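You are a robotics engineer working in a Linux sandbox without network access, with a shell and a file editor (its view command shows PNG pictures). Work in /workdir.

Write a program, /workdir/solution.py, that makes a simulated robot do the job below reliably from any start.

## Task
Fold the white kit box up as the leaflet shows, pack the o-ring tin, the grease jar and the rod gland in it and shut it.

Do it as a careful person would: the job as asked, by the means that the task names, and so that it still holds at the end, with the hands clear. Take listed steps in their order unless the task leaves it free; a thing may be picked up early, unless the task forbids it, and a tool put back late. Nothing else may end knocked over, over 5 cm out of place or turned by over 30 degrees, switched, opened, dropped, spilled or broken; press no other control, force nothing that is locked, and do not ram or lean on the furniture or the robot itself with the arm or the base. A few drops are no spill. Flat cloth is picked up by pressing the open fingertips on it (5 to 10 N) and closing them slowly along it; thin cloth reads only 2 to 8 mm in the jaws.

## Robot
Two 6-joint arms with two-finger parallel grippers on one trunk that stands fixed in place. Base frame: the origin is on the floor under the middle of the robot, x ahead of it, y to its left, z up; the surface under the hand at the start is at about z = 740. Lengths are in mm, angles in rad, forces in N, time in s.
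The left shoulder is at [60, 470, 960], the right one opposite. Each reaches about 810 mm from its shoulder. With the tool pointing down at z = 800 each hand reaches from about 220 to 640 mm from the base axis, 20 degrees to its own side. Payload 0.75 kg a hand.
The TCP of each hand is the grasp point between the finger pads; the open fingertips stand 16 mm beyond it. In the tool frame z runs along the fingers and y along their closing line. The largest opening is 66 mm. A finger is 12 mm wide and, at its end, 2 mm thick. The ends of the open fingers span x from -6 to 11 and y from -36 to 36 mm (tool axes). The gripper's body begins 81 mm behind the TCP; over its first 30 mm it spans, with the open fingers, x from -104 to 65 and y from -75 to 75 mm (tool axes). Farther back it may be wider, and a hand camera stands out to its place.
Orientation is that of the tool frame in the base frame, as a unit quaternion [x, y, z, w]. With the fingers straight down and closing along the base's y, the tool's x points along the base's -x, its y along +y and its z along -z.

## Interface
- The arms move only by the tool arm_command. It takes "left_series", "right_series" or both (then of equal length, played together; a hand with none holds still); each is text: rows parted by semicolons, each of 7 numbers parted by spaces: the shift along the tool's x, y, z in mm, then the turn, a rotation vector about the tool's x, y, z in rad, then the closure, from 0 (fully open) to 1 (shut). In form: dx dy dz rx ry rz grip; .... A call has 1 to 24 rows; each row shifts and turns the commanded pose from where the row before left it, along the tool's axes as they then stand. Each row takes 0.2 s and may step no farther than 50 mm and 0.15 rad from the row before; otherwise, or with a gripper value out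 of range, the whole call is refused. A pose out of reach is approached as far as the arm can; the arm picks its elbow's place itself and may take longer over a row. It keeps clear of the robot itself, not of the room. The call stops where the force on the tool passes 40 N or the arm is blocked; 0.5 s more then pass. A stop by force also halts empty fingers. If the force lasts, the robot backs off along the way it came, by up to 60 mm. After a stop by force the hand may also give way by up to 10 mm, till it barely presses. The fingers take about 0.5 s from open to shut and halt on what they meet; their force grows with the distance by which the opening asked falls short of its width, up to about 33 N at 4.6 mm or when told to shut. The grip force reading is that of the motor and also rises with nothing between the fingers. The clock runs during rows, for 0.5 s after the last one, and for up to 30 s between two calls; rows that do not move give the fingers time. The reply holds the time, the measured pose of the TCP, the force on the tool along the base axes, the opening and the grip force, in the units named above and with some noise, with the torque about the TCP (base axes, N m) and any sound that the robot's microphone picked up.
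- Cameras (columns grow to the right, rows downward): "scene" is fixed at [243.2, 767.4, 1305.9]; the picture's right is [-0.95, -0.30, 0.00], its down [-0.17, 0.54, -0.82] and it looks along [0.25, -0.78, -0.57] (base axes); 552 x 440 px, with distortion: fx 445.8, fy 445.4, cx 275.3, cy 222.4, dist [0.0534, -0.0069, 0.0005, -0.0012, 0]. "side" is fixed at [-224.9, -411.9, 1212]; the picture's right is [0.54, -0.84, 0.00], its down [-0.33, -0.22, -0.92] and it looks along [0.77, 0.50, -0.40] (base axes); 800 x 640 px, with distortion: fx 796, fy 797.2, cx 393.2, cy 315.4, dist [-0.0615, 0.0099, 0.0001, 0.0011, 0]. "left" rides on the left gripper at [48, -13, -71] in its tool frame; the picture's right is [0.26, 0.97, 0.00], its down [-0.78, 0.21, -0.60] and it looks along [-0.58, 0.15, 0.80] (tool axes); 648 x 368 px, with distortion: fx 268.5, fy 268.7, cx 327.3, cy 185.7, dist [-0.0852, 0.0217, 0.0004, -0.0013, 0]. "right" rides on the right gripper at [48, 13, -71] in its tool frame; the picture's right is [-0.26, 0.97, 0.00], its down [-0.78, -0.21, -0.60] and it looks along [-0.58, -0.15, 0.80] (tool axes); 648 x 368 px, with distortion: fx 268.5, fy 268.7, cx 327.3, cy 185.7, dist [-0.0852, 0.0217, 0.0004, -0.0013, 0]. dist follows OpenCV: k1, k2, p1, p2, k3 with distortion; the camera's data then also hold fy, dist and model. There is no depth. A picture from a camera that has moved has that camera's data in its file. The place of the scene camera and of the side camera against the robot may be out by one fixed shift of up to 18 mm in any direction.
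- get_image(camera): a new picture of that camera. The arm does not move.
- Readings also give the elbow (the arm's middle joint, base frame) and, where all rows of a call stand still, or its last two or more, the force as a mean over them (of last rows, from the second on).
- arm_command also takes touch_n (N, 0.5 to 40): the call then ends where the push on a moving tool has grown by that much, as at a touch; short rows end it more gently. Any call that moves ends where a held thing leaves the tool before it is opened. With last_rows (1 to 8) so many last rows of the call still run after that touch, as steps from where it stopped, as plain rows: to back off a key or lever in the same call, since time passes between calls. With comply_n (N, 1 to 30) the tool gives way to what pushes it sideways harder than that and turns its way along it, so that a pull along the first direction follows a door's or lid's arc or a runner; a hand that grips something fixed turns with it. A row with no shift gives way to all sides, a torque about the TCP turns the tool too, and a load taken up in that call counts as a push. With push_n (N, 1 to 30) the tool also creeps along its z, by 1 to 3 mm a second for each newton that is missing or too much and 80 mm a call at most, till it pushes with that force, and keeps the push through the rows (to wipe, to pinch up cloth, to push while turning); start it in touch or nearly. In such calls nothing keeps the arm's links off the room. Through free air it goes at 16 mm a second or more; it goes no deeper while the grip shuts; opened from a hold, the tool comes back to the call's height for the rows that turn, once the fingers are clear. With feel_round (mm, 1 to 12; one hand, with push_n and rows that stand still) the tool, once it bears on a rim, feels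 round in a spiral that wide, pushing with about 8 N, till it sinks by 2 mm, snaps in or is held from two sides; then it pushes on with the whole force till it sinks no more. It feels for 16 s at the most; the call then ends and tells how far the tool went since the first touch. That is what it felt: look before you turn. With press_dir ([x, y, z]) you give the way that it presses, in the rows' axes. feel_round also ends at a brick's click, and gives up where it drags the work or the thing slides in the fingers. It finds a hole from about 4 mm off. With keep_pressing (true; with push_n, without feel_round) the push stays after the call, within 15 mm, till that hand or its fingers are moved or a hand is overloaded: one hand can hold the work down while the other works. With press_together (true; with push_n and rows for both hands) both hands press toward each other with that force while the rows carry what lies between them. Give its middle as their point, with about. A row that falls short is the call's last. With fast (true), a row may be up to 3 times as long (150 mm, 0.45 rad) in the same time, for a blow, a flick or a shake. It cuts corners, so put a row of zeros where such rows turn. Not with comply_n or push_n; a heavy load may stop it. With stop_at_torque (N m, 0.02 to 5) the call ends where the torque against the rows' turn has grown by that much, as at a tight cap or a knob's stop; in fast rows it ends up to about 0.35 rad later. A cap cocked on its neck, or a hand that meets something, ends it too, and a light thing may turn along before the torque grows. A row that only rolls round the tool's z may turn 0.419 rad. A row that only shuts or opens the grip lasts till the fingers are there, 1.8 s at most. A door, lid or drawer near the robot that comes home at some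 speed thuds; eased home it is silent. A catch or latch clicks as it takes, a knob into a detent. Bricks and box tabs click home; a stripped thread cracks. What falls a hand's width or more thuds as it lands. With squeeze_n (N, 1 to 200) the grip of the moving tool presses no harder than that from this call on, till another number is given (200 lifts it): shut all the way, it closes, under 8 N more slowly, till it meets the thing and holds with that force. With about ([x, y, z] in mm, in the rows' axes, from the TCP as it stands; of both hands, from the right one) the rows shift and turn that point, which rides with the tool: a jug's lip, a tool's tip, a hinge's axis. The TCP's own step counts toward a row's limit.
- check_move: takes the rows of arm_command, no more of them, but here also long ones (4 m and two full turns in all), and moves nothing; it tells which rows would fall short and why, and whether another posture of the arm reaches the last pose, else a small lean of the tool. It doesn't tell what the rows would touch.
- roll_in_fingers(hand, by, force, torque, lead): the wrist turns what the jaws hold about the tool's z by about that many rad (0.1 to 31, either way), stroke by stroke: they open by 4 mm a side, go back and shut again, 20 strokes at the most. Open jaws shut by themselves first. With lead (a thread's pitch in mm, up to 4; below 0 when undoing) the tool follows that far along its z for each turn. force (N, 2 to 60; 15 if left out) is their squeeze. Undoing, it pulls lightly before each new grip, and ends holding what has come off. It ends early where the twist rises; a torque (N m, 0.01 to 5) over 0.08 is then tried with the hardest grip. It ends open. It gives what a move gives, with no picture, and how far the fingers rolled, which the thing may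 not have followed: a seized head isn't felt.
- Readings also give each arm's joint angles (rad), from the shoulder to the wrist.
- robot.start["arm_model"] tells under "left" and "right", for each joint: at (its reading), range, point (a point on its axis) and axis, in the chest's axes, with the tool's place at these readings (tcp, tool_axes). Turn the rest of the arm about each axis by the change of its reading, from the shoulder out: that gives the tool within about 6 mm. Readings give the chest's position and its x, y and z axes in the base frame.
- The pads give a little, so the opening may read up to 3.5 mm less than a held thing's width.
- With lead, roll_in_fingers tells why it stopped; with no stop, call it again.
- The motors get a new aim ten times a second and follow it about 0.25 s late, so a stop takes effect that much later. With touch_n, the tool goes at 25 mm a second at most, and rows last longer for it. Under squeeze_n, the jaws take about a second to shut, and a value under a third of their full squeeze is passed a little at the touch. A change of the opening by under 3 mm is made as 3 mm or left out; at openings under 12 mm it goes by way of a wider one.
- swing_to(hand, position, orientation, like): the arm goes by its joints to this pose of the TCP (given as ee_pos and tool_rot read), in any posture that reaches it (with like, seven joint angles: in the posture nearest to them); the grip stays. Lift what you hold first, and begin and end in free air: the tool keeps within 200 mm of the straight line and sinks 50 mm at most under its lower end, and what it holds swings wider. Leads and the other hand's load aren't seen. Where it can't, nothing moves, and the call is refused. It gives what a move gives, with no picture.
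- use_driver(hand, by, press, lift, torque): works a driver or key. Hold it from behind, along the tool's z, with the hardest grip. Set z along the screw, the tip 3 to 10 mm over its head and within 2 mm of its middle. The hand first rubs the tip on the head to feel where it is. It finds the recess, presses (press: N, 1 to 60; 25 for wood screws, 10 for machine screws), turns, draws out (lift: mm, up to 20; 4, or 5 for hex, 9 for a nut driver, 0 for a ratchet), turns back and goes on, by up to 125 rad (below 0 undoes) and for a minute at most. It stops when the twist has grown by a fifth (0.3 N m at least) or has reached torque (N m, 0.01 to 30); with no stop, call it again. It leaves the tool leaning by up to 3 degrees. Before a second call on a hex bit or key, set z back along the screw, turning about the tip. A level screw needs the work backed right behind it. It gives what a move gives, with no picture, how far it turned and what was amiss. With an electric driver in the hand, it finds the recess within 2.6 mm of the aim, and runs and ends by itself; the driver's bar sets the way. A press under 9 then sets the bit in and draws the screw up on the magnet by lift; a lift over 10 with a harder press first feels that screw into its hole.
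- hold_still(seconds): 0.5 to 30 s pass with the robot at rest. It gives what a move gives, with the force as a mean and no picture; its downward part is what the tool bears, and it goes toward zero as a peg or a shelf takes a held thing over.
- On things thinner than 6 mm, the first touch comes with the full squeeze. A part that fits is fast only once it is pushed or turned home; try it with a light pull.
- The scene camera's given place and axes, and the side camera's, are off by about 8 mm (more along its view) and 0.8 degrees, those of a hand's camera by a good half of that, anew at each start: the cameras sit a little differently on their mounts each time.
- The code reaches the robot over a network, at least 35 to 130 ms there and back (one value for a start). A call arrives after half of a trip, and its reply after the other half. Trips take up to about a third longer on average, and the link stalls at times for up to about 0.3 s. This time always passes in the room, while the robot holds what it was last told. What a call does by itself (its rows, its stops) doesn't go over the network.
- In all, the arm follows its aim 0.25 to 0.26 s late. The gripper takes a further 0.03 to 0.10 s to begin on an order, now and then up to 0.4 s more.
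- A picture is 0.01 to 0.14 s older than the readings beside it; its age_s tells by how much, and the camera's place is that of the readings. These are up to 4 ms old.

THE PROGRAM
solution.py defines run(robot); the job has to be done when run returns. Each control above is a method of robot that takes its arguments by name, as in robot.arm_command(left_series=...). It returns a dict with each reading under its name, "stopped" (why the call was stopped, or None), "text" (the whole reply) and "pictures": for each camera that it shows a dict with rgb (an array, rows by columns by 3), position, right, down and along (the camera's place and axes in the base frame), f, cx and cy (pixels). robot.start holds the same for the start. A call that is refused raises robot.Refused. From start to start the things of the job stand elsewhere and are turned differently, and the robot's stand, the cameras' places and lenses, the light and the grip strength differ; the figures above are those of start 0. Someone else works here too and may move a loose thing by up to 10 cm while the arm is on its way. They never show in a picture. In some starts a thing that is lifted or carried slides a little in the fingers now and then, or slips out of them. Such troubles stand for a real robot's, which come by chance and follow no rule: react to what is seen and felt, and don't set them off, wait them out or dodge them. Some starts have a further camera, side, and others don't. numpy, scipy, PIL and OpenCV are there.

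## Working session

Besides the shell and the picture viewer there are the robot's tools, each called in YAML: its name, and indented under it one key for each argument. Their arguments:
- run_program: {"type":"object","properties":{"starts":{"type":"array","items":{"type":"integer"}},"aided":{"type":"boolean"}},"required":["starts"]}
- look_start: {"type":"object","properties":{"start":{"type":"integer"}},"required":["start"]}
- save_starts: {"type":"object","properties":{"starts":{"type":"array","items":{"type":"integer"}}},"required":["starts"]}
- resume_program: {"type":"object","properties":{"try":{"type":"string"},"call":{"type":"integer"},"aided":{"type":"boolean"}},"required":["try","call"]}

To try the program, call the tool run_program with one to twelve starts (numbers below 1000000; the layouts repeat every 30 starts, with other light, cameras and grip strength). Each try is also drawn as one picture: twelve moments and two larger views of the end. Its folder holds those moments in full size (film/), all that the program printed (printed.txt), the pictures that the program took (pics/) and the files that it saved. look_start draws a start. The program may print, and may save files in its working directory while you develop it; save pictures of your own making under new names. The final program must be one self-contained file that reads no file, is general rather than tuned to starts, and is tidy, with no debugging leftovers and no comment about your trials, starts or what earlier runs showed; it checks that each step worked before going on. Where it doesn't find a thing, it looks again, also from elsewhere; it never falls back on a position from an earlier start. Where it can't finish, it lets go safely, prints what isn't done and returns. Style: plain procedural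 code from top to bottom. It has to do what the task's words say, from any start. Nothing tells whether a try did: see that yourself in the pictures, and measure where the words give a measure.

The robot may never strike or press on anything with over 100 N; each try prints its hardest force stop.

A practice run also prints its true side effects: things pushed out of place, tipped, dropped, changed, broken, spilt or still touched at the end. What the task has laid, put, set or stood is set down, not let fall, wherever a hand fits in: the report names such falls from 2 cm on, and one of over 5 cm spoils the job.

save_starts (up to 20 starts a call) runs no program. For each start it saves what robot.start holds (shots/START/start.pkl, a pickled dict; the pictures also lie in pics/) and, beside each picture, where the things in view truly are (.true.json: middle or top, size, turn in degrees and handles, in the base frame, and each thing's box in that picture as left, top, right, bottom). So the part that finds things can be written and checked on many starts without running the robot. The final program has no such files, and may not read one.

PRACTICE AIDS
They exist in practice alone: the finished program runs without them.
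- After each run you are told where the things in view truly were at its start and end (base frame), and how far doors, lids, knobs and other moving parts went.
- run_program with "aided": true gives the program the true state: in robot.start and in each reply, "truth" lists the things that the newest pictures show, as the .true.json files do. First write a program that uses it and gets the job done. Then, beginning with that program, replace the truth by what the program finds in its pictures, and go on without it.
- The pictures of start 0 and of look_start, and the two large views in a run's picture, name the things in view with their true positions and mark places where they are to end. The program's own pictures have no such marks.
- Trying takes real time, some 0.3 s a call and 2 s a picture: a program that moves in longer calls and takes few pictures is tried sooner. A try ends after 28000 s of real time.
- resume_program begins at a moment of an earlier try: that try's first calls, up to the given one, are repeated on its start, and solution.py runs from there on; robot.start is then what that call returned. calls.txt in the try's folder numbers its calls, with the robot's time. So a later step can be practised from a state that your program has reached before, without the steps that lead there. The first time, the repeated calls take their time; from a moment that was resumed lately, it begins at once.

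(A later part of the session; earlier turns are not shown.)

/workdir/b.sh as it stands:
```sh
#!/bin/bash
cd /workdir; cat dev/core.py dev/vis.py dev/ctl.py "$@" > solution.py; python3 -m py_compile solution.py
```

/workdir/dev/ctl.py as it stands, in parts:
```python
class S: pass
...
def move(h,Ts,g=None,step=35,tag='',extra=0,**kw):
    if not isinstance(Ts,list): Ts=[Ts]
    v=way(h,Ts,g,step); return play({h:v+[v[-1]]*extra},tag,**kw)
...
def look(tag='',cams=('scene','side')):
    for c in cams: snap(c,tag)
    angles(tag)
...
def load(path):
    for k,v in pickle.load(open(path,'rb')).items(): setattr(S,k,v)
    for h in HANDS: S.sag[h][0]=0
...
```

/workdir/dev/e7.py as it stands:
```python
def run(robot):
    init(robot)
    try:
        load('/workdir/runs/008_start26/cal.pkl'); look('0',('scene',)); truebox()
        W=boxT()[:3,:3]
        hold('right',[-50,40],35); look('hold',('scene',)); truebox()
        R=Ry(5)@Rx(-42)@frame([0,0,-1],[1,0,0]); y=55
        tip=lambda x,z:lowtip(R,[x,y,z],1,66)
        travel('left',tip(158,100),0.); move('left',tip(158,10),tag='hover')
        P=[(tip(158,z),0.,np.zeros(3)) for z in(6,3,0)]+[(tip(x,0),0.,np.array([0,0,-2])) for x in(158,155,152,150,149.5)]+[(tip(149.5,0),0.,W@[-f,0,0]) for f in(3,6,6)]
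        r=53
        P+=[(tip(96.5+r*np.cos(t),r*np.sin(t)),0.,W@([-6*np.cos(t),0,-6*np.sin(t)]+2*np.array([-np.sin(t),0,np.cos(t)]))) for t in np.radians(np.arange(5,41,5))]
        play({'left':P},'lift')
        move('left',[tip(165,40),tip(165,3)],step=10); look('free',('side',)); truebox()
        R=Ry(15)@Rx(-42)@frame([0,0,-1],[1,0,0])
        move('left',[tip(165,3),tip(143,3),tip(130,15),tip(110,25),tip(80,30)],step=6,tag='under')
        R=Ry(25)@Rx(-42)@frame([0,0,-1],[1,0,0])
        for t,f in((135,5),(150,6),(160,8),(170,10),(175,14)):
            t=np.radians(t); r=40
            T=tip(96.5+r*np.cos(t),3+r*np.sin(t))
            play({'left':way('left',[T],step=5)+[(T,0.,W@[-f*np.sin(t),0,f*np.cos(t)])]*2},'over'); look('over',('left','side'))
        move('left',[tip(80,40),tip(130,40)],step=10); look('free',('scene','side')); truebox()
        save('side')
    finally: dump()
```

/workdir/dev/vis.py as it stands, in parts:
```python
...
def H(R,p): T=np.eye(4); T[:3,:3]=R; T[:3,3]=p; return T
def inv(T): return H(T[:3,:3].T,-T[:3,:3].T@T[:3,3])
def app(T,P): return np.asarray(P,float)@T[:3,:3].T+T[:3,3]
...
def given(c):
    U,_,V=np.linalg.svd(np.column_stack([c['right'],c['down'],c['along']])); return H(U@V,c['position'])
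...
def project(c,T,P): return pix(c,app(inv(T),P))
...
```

resume_program:
  try: "008_start26"
  call: 33
  aided: true

```text
start 26: the program ran to its end; ended at 106 s after 28 calls; force stops 0; side effects: kit box is still touched; picture: runs/011_start26/film.png
truly, at the start (base frame, mm): white kit box middle [388.0, 42.0, 741.0], turned -6.0 degrees; o-ring tin middle [306.0, -241.0, 751.0], turned -98.0 degrees; white kit box inside top [388.0, 44.0, 743.0], turned -6.0 degrees; grease jar middle [536.0, -163.0, 752.0], turned 99.0 degrees; rod gland middle [406.0, -210.0, 751.0], turned -26.0 degrees; white kit box left side middle [265.0, 54.0, 741.0], turned to 0.0 degrees (shut 90.0, open 0.0); white kit box back wall middle [399.0, 155.0, 741.0], turned to -0.0 degrees (shut 90.0, open 0.0); white kit box front wall middle [377.0, -70.0, 741.0], turned to -0.0 degrees (shut 90.0, open 0.0); white kit box left back ear middle [276.0, 166.0, 741.0], turned to 0.0 degrees (shut 90.0, open 0.0); white kit box left front ear middle [255.0, -58.0, 741.0], turned to -0.0 degrees (shut 90.0, open 0.0); white kit box wall top middle [374.0, -100.0, 741.0], turned to -0.0 degrees (shut 90.0, open 0.0); white kit box right side middle [511.0, 30.0, 741.0], turned to 0.0 degrees (shut 90.0, open 0.0); white kit box inner wall middle [371.0, -129.0, 741.0], turned to -0.0 degrees (shut 90.0, open 0.0); white kit box right back ear middle [521.0, 142.0, 741.0], turned to 0.0 degrees (shut 90.0, open 0.0); white kit box right front ear middle [499.0, -82.0, 741.0], turned to -0.0 degrees (shut 90.0, open 0.0); white kit box lid middle [410.0, 263.0, 741.0], turned to 0.0 degrees (shut 90.0, open 0.0)
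truly, at the end (base frame, mm): white kit box middle [386.0, 45.0, 741.0], turned -4.0 degrees; o-ring tin middle [306.0, -241.0, 751.0], turned -98.0 degrees; white kit box inside top [386.0, 46.0, 743.0], turned -4.0 degrees; grease jar middle [536.0, -163.0, 752.0], turned 99.0 degrees; rod gland middle [406.0, -210.0, 751.0], turned -26.0 degrees; white kit box right back ear middle [502.0, 147.0, 768.0], turned to -21.8 degrees (shut 90.0, open 0.0); white kit box right side middle [483.0, 38.0, 768.0], turned to 89.0 degrees (shut 90.0, open 0.0); white kit box left side middle [263.0, 54.0, 742.0], turned to 0.1 degrees (shut 90.0, open 0.0); white kit box back wall middle [394.0, 158.0, 742.0], turned to 0.2 degrees (shut 90.0, open 0.0); white kit box left back ear middle [272.0, 166.0, 742.0], turned to 0.6 degrees (shut 90.0, open 0.0); white kit box front wall middle [378.0, -68.0, 742.0], turned to -0.0 degrees (shut 90.0, open 0.0); white kit box left front ear middle [255.0, -58.0, 742.0], turned to -0.0 degrees (shut 90.0, open 0.0); white kit box right lid wing middle [515.0, 261.0, 742.0], turned to -0.0 degrees (shut 90.0, open 0.0); white kit box right front ear middle [487.0, -73.0, 768.0], turned to -25.6 degrees (shut 90.0, open 0.0); white kit box wall top middle [376.0, -98.0, 742.0], turned to -0.0 degrees (shut 90.0, open 0.0); white kit box lid middle [402.0, 265.0, 742.0], turned to -0.2 degrees (shut 90.0, open 0.0)
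truly, parts that move: white kit box left side turns from 90 (shut) to 0 (open) degrees: 0 at the start, 0 to 0.1 on the way, 0.1 at the end; white kit box back wall turns from 90 (shut) to 0 (open) degrees: -0 at the start, -0 to 0.2 on the way, 0.2 at the end; white kit box front wall turns from 90 (shut) to 0 (open) degrees: -0 at the start, -0 to -0 on the way, -0 at the end; white kit box left back ear turns from 90 (shut) to 0 (open) degrees: 0 at the start, 0 to 0.6 on the way, 0.6 at the end; white kit box left front ear turns from 90 (shut) to 0 (open) degrees: -0 at the start, -0 to -0 on the way, -0 at the end; white kit box wall top turns from 90 (shut) to 0 (open) degrees: -0 at the start, -0 to -0 on the way, -0 at the end; white kit box right side turns from 90 (shut) to 0 (open) degrees: 0 at the start, 0 to 153.2 on the way, 89 at the end; white kit box inner wall turns from 90 (shut) to 0 (open) degrees: -0 at the start, -0 to -0 on the way, -0 at the end
```

```bash
cd /workdir && cat runs/011_start26/log.txt | cut -c1-200
```

```text
   [0] #34 [388.0, 42.0, 741.0] -6.0 0 {}
#35  r t=74.5 box [-52.   31.4 117.6] err [ 0.4 -2.2  0. ] dq [ 0.  -0.2  0.3 -1.   0.2  0.4] F [-9.5, -18.0, 0.4] op 0.0 d 506
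#36 hold r t=76.7 box [-52.1  32.8  19.9] err [ 0.4 -0.7 -0.4] dq [ 0.1 -0.   0.1 -1.4 -0.   1.1] F [5.4, 13.7, 25.2] op 0.0 d 503
   [hold] #37 [389.0, 43.0, 741.0] -6.0 0 {}
#38  l t=80.9 box [126.2  63.8 115.9] err [-0.1  0.1 -4.2] dq [ 0.   0.7 -0.6 -0.3  0.4  0.8] F [-18.9, 10.5, 2.3] op 66.0 d 545
#39 hover l t=82.2 box [124.1  62.8  26.7] err [-2.2 -0.9 -3.3] dq [ 0.2  0.3 -0.1 -0.3  0.1  0.8] F [-17.0, 9.8, 5.3] op 66.0 d 544
#40 lift l t=86.6 box [106.4  67.4  50.7] err [ 1.   3.7 -3.4] dq [-0.3  0.2  0.3 -0.1 -0.3 -0.4] F [29.2, -8.4, -4.2] op 66.0 d 523
#41  l t=88.7 box [133.2  62.7  22.5] err [-0.1 -1.  -0.6] dq [ 0.1  0.1  0.   0.2 -0.2 -0.2] F [-7.3, 1.9, 4.9] op 66.0 d 551
   [free] #42 [387.0, 45.0, 741.0] -5.0 0 {'right side': 10.8}
#43 under l t=93.3 box [59.2 68.  53.4] err [ 7.5  4.4 -2.2] dq [-0.8  0.6 -0.7  0.2 -0.3 -0.5] F [22.7, -8.9, -7.8] op 66.0 d 491
#44 over l t=94.8 box [44.7 65.8 59.6] err [ 0.5  2.2 -2. ] dq [-0.2  0.1  0.3  0.1 -0.3 -0.7] F [-4.2, 2.0, 6.8] op 66.0 d 506
   [over] #46 [386.0, 45.0, 741.0] -4.0 0 {'right side': 138.1, 'right back ear': -6.4, 'right front ear': -6.4}
#47 over l t=96.8 box [42.3 65.9 55.3] err [4.5 2.2 2. ] dq [-0.5 -0.3  0.3  0.8 -0.5 -1. ] F [15.6, -4.7, 10.8] op 66.0 d 501
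   [over] #49 [386.0, 45.0, 741.0] -4.0 0 {'right side': 144.3, 'right back ear': -21.2, 'right front ear': -21.3}
#50 over l t=98.6 box [40.2 65.4 52.5] err [5.4 1.7 5.5] dq [-0.5 -0.6  0.3  0.8 -0.4 -1.4] F [17.7, -4.1, 17.0] op 65.5 d 498
   [over] #52 [386.0, 45.0, 741.0] -4.0 0 {'right side': 149.9, 'right back ear': -38.1, 'right front ear': -38.2}
#53 over l t=100.4 box [39.1 65.1 49.4] err [6.1 1.5 9.2] dq [-0.5 -1.1  0.3  0.6 -0.3 -1.2] F [9.2, 1.3, 24.4] op 64.5 d 497
   [over] #55 [386.0, 45.0, 741.0] -4.0 0 {'right side': 152.8, 'right back ear': -44.5, 'right front ear': -51.2}
#56 over l t=102.0 box [39.3 65.9 48.1] err [ 6.7  2.2 11.3] dq [-0.6 -1.5  0.6  0.8 -0.5 -2. ] F [12.8, 0.4, 32.3] op 63.7 d 497
   [over] #58 [386.0, 45.0, 741.0] -4.0 0 {'right side': 153.2, 'right back ear': -44.3, 'right front ear': -53.0}
#59  l t=105.5 box [103.9  62.7  66.9] err [-2.1 -1.  -3.4] dq [ 0.2 -0.1  1.   0.1 -0.8  0.1] F [-23.1, 9.7, 3.7] op 66.0 d 563
   [free] #61 [386.0, 45.0, 741.0] -4.0 0 {'left back ear': 0.6, 'right side': 89.0, 'right back ear': -21.8, 'right front ear': -25.6}
saved side at call 61
```

```bash
cd /workdir && python3 - <<'E'
s=open('dev/e7.py').read()
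a=s.index("        move('left',[tip(165,3),tip(143,3),tip(130,15)"); b=s.index("    finally")
s=s[:a]+"""        move('left',[tip(165,3),tip(143,3),tip(130,15)],step=6,tag='under')
        for x,z,ts in((95,30,(0,5,30)),(70,30,(0,2,5,10,30,30))):
            for t in ts:
                move('left',[tip(x,z)],step=15)
                if t: S.robot.hold_still(seconds=t); S.calls+=1
                look('held %d'%t,('side',)); move('left',[tip(150,25)],step=15); look('free',('side',))
"""+s[b:]
open('dev/e8.py','w').write(s)
E
./b.sh dev/e8.py
```

```text
(no output)
```

resume_program:
  try: "008_start26"
  call: 33
  aided: true

```text
start 26: the program ran to its end; ended at 242 s after 53 calls; force stops 0; side effects: kit box is still touched; picture: runs/012_start26/film.png
truly, at the start (base frame, mm): white kit box middle [388.0, 42.0, 741.0], turned -6.0 degrees; o-ring tin middle [306.0, -241.0, 751.0], turned -98.0 degrees; white kit box inside top [388.0, 44.0, 743.0], turned -6.0 degrees; grease jar middle [536.0, -163.0, 752.0], turned 99.0 degrees; rod gland middle [406.0, -210.0, 751.0], turned -26.0 degrees; white kit box left side middle [265.0, 54.0, 741.0], turned to 0.0 degrees (shut 90.0, open 0.0); white kit box back wall middle [399.0, 155.0, 741.0], turned to -0.0 degrees (shut 90.0, open 0.0); white kit box front wall middle [377.0, -70.0, 741.0], turned to -0.0 degrees (shut 90.0, open 0.0); white kit box left back ear middle [276.0, 166.0, 741.0], turned to 0.0 degrees (shut 90.0, open 0.0); white kit box left front ear middle [255.0, -58.0, 741.0], turned to -0.0 degrees (shut 90.0, open 0.0); white kit box wall top middle [374.0, -100.0, 741.0], turned to -0.0 degrees (shut 90.0, open 0.0); white kit box right side middle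 [511.0, 30.0, 741.0], turned to 0.0 degrees (shut 90.0, open 0.0); white kit box inner wall middle [371.0, -129.0, 741.0], turned to -0.0 degrees (shut 90.0, open 0.0); white kit box right back ear middle [521.0, 142.0, 741.0], turned to 0.0 degrees (shut 90.0, open 0.0); white kit box right front ear middle [499.0, -82.0, 741.0], turned to -0.0 degrees (shut 90.0, open 0.0); white kit box lid middle [410.0, 263.0, 741.0], turned to 0.0 degrees (shut 90.0, open 0.0)
truly, at the end (base frame, mm): white kit box middle [385.0, 45.0, 741.0], turned -4.0 degrees; o-ring tin middle [306.0, -241.0, 751.0], turned -98.0 degrees; white kit box inside top [385.0, 46.0, 743.0], turned -4.0 degrees; grease jar middle [536.0, -163.0, 752.0], turned 99.0 degrees; rod gland middle [406.0, -210.0, 751.0], turned -26.0 degrees; white kit box right back ear middle [494.0, 150.0, 767.0], turned to 0.0 degrees (shut 90.0, open 0.0); white kit box right side middle [487.0, 38.0, 768.0], turned to 78.4 degrees (shut 90.0, open 0.0); white kit box left side middle [262.0, 53.0, 742.0], turned to 0.2 degrees (shut 90.0, open 0.0); white kit box back wall middle [392.0, 158.0, 741.0], turned to 0.1 degrees (shut 90.0, open 0.0); white kit box left back ear middle [270.0, 165.0, 742.0], turned to 0.2 degrees (shut 90.0, open 0.0); white kit box front wall middle [378.0, -68.0, 742.0], turned to -0.0 degrees (shut 90.0, open 0.0); white kit box left front ear middle [255.0, -60.0, 742.0], turned to -0.0 degrees (shut 90.0, open 0.0); white kit box right lid wing middle [512.0, 262.0, 742.0], turned to -0.0 degrees (shut 90.0, open 0.0); white kit box right front ear middle [479.0, -74.0, 767.0], turned to 0.0 degrees (shut 90.0, open 0.0); white kit box wall top middle [376.0, -98.0, 742.0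], turned to -0.0 degrees (shut 90.0, open 0.0); white kit box lid middle [399.0, 265.0, 742.0], turned to -0.1 degrees (shut 90.0, open 0.0)
truly, parts that move: white kit box left side turns from 90 (shut) to 0 (open) degrees: 0 at the start, 0 to 0.2 on the way, 0.2 at the end; white kit box back wall turns from 90 (shut) to 0 (open) degrees: -0 at the start, -0 to 0.1 on the way, 0.1 at the end; white kit box front wall turns from 90 (shut) to 0 (open) degrees: -0 at the start, -0 to -0 on the way, -0 at the end; white kit box left back ear turns from 90 (shut) to 0 (open) degrees: 0 at the start, 0 to 0.2 on the way, 0.2 at the end; white kit box left front ear turns from 90 (shut) to 0 (open) degrees: -0 at the start, -0 to -0 on the way, -0 at the end; white kit box wall top turns from 90 (shut) to 0 (open) degrees: -0 at the start, -0 to -0 on the way, -0 at the end; white kit box right side turns from 90 (shut) to 0 (open) degrees: 0 at the start, 0 to 132.1 on the way, 78.4 at the end; white kit box inner wall turns from 90 (shut) to 0 (open) degrees: -0 at the start, -0 to -0 on the way, -0 at the end
```

```bash
cd /workdir && grep '^   \[' runs/012_start26/log.txt | cut -c1-200
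```

```text
   [0] #34 [388.0, 42.0, 741.0] -6.0 0 {}
   [hold] #37 [388.0, 43.0, 741.0] -6.0 0 {}
   [free] #42 [386.0, 45.0, 741.0] -4.0 0 {'right side': 11.8}
   [held 0] #45 [386.0, 45.0, 741.0] -4.0 0 {'right side': 87.2}
   [free] #47 [386.0, 45.0, 741.0] -4.0 0 {'right side': 41.9}
   [held 5] #50 [386.0, 45.0, 741.0] -4.0 0 {'right side': 95.4}
   [free] #52 [386.0, 45.0, 741.0] -4.0 0 {'right side': 53.7}
   [held 30] #55 [386.0, 45.0, 741.0] -4.0 0 {'right side': 96.1}
   [free] #57 [386.0, 45.0, 741.0] -4.0 0 {'right side': 56.1}
   [held 0] #59 [385.0, 45.0, 741.0] -4.0 0 {'right side': 129.2}
   [free] #61 [385.0, 45.0, 741.0] -4.0 0 {'right side': 64.7}
   [held 2] #64 [385.0, 45.0, 741.0] -4.0 0 {'right side': 130.0}
   [free] #66 [385.0, 45.0, 741.0] -4.0 0 {'right side': 73.4}
   [held 5] #69 [385.0, 45.0, 741.0] -4.0 0 {'right side': 132.0}
   [free] #71 [385.0, 45.0, 741.0] -4.0 0 {'right side': 77.8}
   [held 10] #74 [385.0, 45.0, 741.0] -4.0 0 {'right side': 132.1}
   [free] #76 [385.0, 45.0, 741.0] -4.0 0 {'right side': 78.4}
   [held 30] #79 [385.0, 45.0, 741.0] -4.0 0 {'right side': 130.8}
   [free] #81 [385.0, 45.0, 741.0] -4.0 0 {'right side': 78.4}
   [held 30] #84 [385.0, 45.0, 741.0] -4.0 0 {'right side': 131.1}
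   [free] #86 [385.0, 45.0, 741.0] -4.0 0 {'right side': 78.4}
```

```bash
cd /workdir && python3 - <<'E'
import pickle,numpy as np
np.set_printoptions(precision=2,suppress=True)
for s in range(30):
    st=pickle.load(open(f'shots/{s}/start.pkl','rb'))
    print(s,[(np.round(st['pictures'][c]['position']).tolist(),np.round(st['pictures'][c]['along'],1).tolist()) for c in('scene','side')])
E
```

```text
0 [([243.0, 767.0, 1306.0], [0.2, -0.8, -0.6]), ([-225.0, -412.0, 1212.0], [0.8, 0.5, -0.4])]
1 [([-414.0, -440.0, 1720.0], [0.7, 0.4, -0.7]), ([241.0, 880.0, 1136.0], [0.2, -0.9, -0.4])]
2 [([1056.0, 182.0, 1400.0], [-0.8, -0.1, -0.6]), ([126.0, -7.0, 1729.0], [0.3, 0.0, -1.0])]
3 [([228.0, 710.0, 1480.0], [0.3, -0.6, -0.7]), ([78.0, -610.0, 1183.0], [0.5, 0.8, -0.4])]
4 [([-249.0, -796.0, 2128.0], [0.4, 0.5, -0.8]), ([80.0, 880.0, 1050.0], [0.5, -0.9, -0.2])]
5 [([284.0, 775.0, 1413.0], [0.2, -0.8, -0.6]), ([179.0, -797.0, 1230.0], [0.2, 0.9, -0.4])]
6 [([-180.0, -403.0, 1336.0], [0.7, 0.5, -0.5]), ([57.0, 1259.0, 1307.0], [0.3, -0.9, -0.4])]
7 [([208.0, 763.0, 1382.0], [0.2, -0.7, -0.6]), ([296.0, -677.0, 1151.0], [0.2, 0.9, -0.4])]
8 [([-187.0, 1220.0, 2035.0], [0.4, -0.7, -0.7]), ([223.0, -813.0, 1156.0], [0.2, 0.9, -0.4])]
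9 [([185.0, 721.0, 1421.0], [0.4, -0.6, -0.7]), ([65.0, 1209.0, 1094.0], [0.3, -0.9, -0.2])]
10 [([128.0, 810.0, 1439.0], [0.4, -0.7, -0.6]), ([-159.0, 1555.0, 1528.0], [0.4, -0.8, -0.4])]
11 [([-276.0, 633.0, 1697.0], [0.5, -0.5, -0.7]), ([282.0, 819.0, 1175.0], [0.2, -0.9, -0.4])]
12 [([49.0, -377.0, 1632.0], [0.4, 0.3, -0.9]), ([204.0, 861.0, 1183.0], [0.2, -0.9, -0.4])]
13 [([-618.0, 876.0, 1898.0], [0.6, -0.5, -0.6]), ([96.0, -1085.0, 1381.0], [0.3, 0.9, -0.5])]
14 [([144.0, -701.0, 1864.0], [0.2, 0.6, -0.8]), ([175.0, -758.0, 1122.0], [0.2, 0.9, -0.3])]
15 [([756.0, 577.0, 1518.0], [-0.4, -0.5, -0.7]), ([-18.0, -1123.0, 1255.0], [0.3, 0.9, -0.3])]
16 [([1042.0, -166.0, 1588.0], [-0.6, 0.2, -0.8]), ([375.0, -826.0, 1052.0], [0.1, 1.0, -0.2])]
17 [([284.0, 749.0, 1468.0], [0.2, -0.7, -0.7]), ([-118.0, -510.0, 1251.0], [0.6, 0.6, -0.5])]
18 [([1356.0, -55.0, 1536.0], [-0.8, 0.2, -0.6]), ([683.0, -578.0, 1254.0], [-0.4, 0.8, -0.5])]
19 [([46.0, -379.0, 1631.0], [0.5, 0.4, -0.8]), ([145.0, -799.0, 1157.0], [0.4, 0.9, -0.3])]
20 [([-160.0, -549.0, 2234.0], [0.3, 0.4, -0.8]), ([185.0, 1343.0, 1253.0], [0.2, -0.9, -0.3])]
21 [([333.0, 778.0, 1460.0], [0.1, -0.7, -0.7]), ([158.0, -795.0, 1197.0], [0.3, 0.9, -0.4])]
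22 [([75.0, -368.0, 1610.0], [0.3, 0.4, -0.9]), ([110.0, -719.0, 1098.0], [0.3, 0.9, -0.3])]
23 [([39.0, 726.0, 1373.0], [0.4, -0.7, -0.7]), ([261.0, -728.0, 1263.0], [0.1, 0.8, -0.5])]
24 [([81.0, 778.0, 1318.0], [0.4, -0.8, -0.5]), ([324.0, -693.0, 1217.0], [0.0, 0.9, -0.5])]
25 [([908.0, 413.0, 1538.0], [-0.5, -0.4, -0.8]), ([245.0, -687.0, 1203.0], [0.2, 0.9, -0.5])]
26 [([212.0, 639.0, 1503.0], [0.2, -0.7, -0.7]), ([153.0, -1123.0, 1207.0], [0.2, 0.9, -0.3])]
27 [([-77.0, 1162.0, 1504.0], [0.4, -0.8, -0.5]), ([39.0, -931.0, 1291.0], [0.3, 0.9, -0.4])]
28 [([234.0, -936.0, 1516.0], [0.1, 0.8, -0.6]), ([644.0, 959.0, 1133.0], [-0.2, -0.9, -0.4])]
29 [([-163.0, -340.0, 1444.0], [0.7, 0.4, -0.6]), ([330.0, 905.0, 1225.0], [0.2, -0.9, -0.5])]
```

```bash
cd /workdir && python3 - <<'E'
import pickle
exec(open('dev/core.py').read()); exec(open('dev/vis.py').read())
ims=[]
for s,cam in((2,'scene'),(16,'scene'),(25,'scene'),(28,'side'),(18,'side'),(14,'scene')):
    c=pickle.load(open(f'shots/{s}/start.pkl','rb'))['pictures'][cam]; im=c['rgb'].copy()
    k=640/im.shape[1]; im=cv2.resize(im,None,fx=k,fy=k); im=(255*(im/255.)**.6).astype(np.uint8)
    for x,z,col in((200,833,(255,0,0)),(200,813,(0,255,0))):
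        P=np.array([[x,y,z] for y in range(-600,601,40)])
        for u,p in zip(project(c,given(c),P),app(inv(given(c)),P)):
            if p[2]>100: cv2.circle(im,tuple((u*k).astype(int)),1,col,-1)
    o=np.zeros((520,640,3),np.uint8); o[:min(520,im.shape[0])]=im[:520]; ims.append(o)
cv2.imwrite('v/a.png',np.vstack([np.hstack(ims[:3]),np.hstack(ims[3:])])[...,::-1])
E
```

```text
(no output)
```

View /workdir/v/a.png

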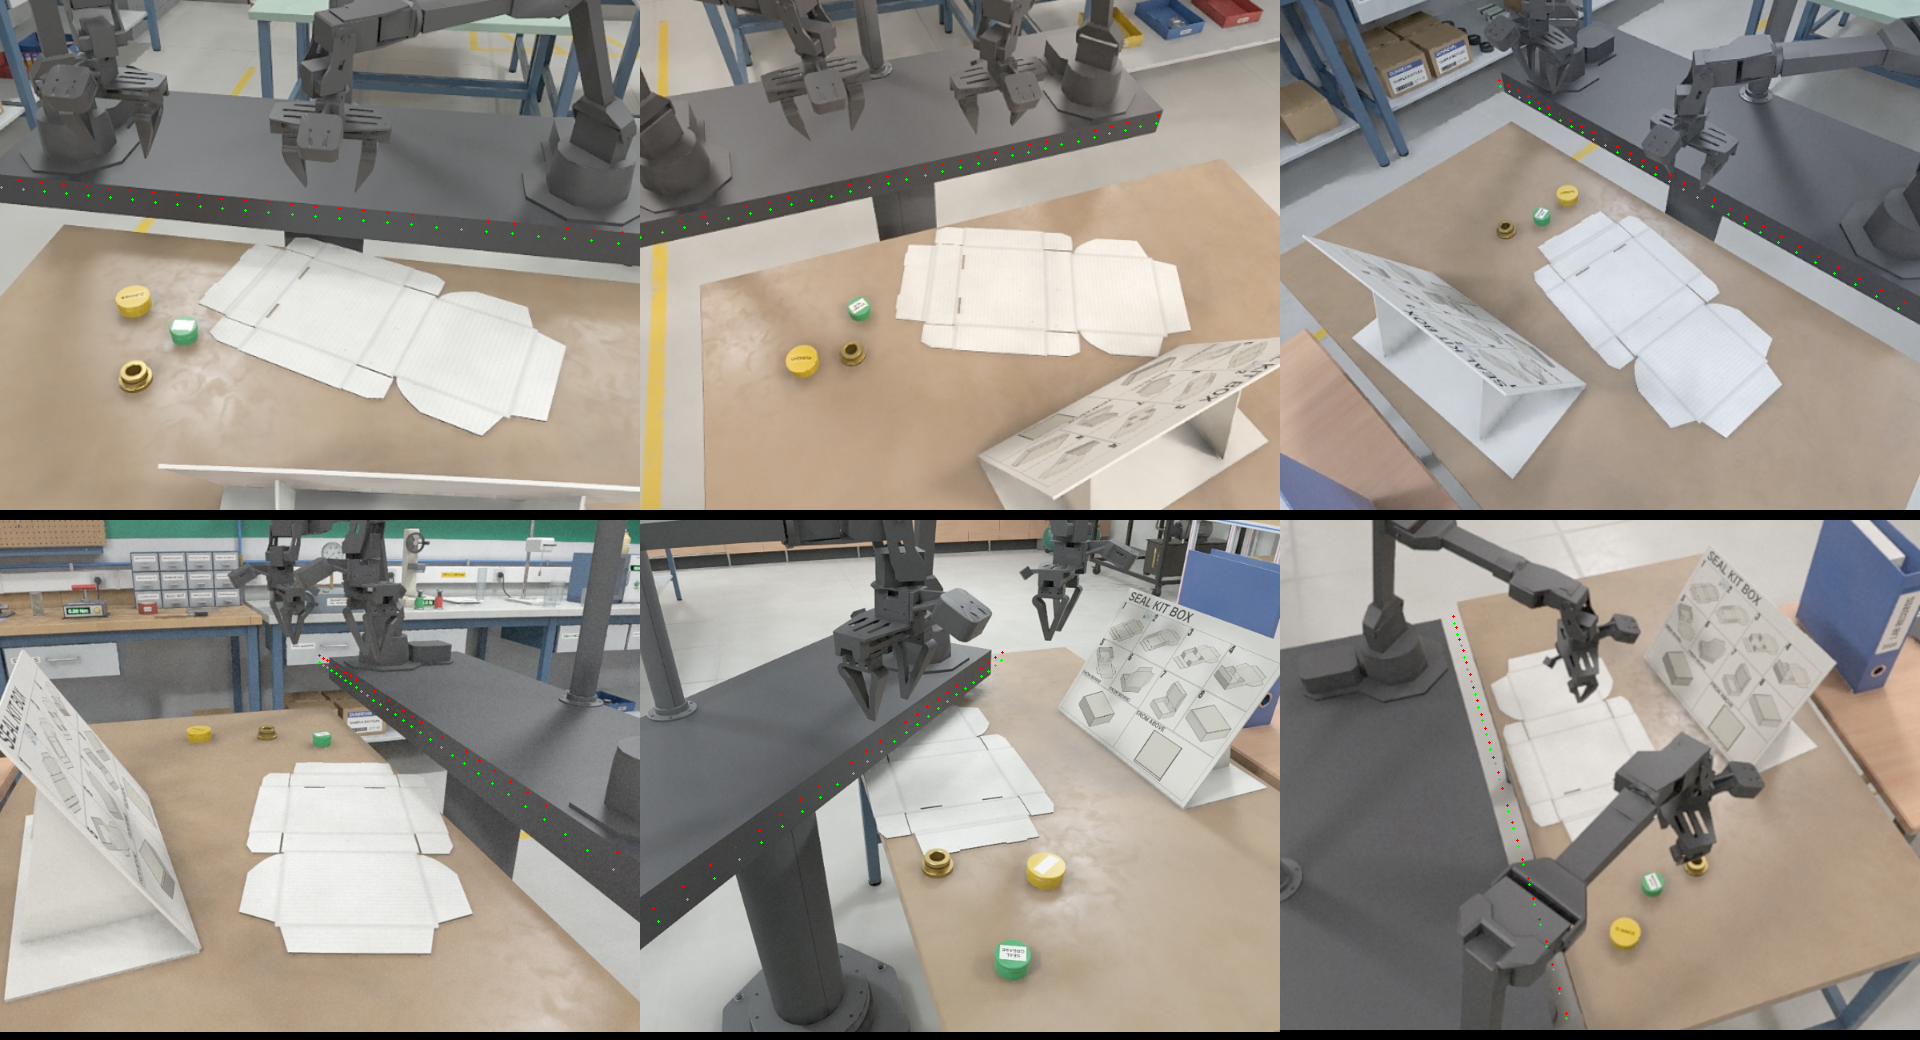

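```bash
cd /workdir && cat > dev/hull.py <<'E'
BODY=[((-30,32),(-75,75),(-125,-81)),((-112,-55),(-25,25),(-150,-81)),((-60,-25),(-18,18),(-150,-110)),((28,65),(-22,22),(-105,-66)),((-28,28),(-32,32),(-215,-125))]
def corners(b): return np.array([[x,y,z] for x in b[0] for y in b[1] for z in b[2]],float)
def fingerhull(op,s): return np.array([(x,s*(op/2+yy),z) for x,yy,z in[(-2.1,0,16),(7.7,0,16),(7.7,2,16),(-2.1,2,16),(-22,5,-40),(19,5,-40),(19,26,-40),(-22,26,-40),(-24,5,-81),(20,5,-81),(20,28,-81),(-24,28,-81)]])
E
python3 - <<'E'
import pickle
exec(open('dev/core.py').read()); exec(open('dev/vis.py').read()); exec(open('dev/hull.py').read())
ims=[]
for s,cam,h in((0,'side','left'),(18,'side','right'),(28,'side','left'),(16,'side','right'),(7,'side','left'),(1,'side','left')):
    st=pickle.load(open(f'shots/{s}/start.pkl','rb')); c=st['pictures'][cam]; C=given(c)
    T=H(Rot.from_quat(st[h+'_tool_rot']).as_matrix(),st[h+'_ee_pos'])
    u0=project(c,C,app(T,[0,0,-70])); k=np.linalg.norm(C[:3,3]-T[:3,3])/c['f']*1.8
    M=np.array([[k,0,320-k*u0[0]],[0,k,280-k*u0[1]]]); im=cv2.warpAffine((255*(c['rgb']/255.)**.5).astype(np.uint8),M,(640,520))
    for V in [corners(b) for b in BODY]+[fingerhull(66,1),fingerhull(66,-1)]:
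        u=project(c,C,app(T,V))@M[:,:2].T+M[:,2]; cv2.polylines(im,[cv2.convexHull(u.astype(np.int32))],True,(255,0,0),1)
    ims.append(im)
cv2.imwrite('v/a.png',np.vstack([np.hstack(ims[:3]),np.hstack(ims[3:])])[...,::-1])
E
```

```text
(no output)
```

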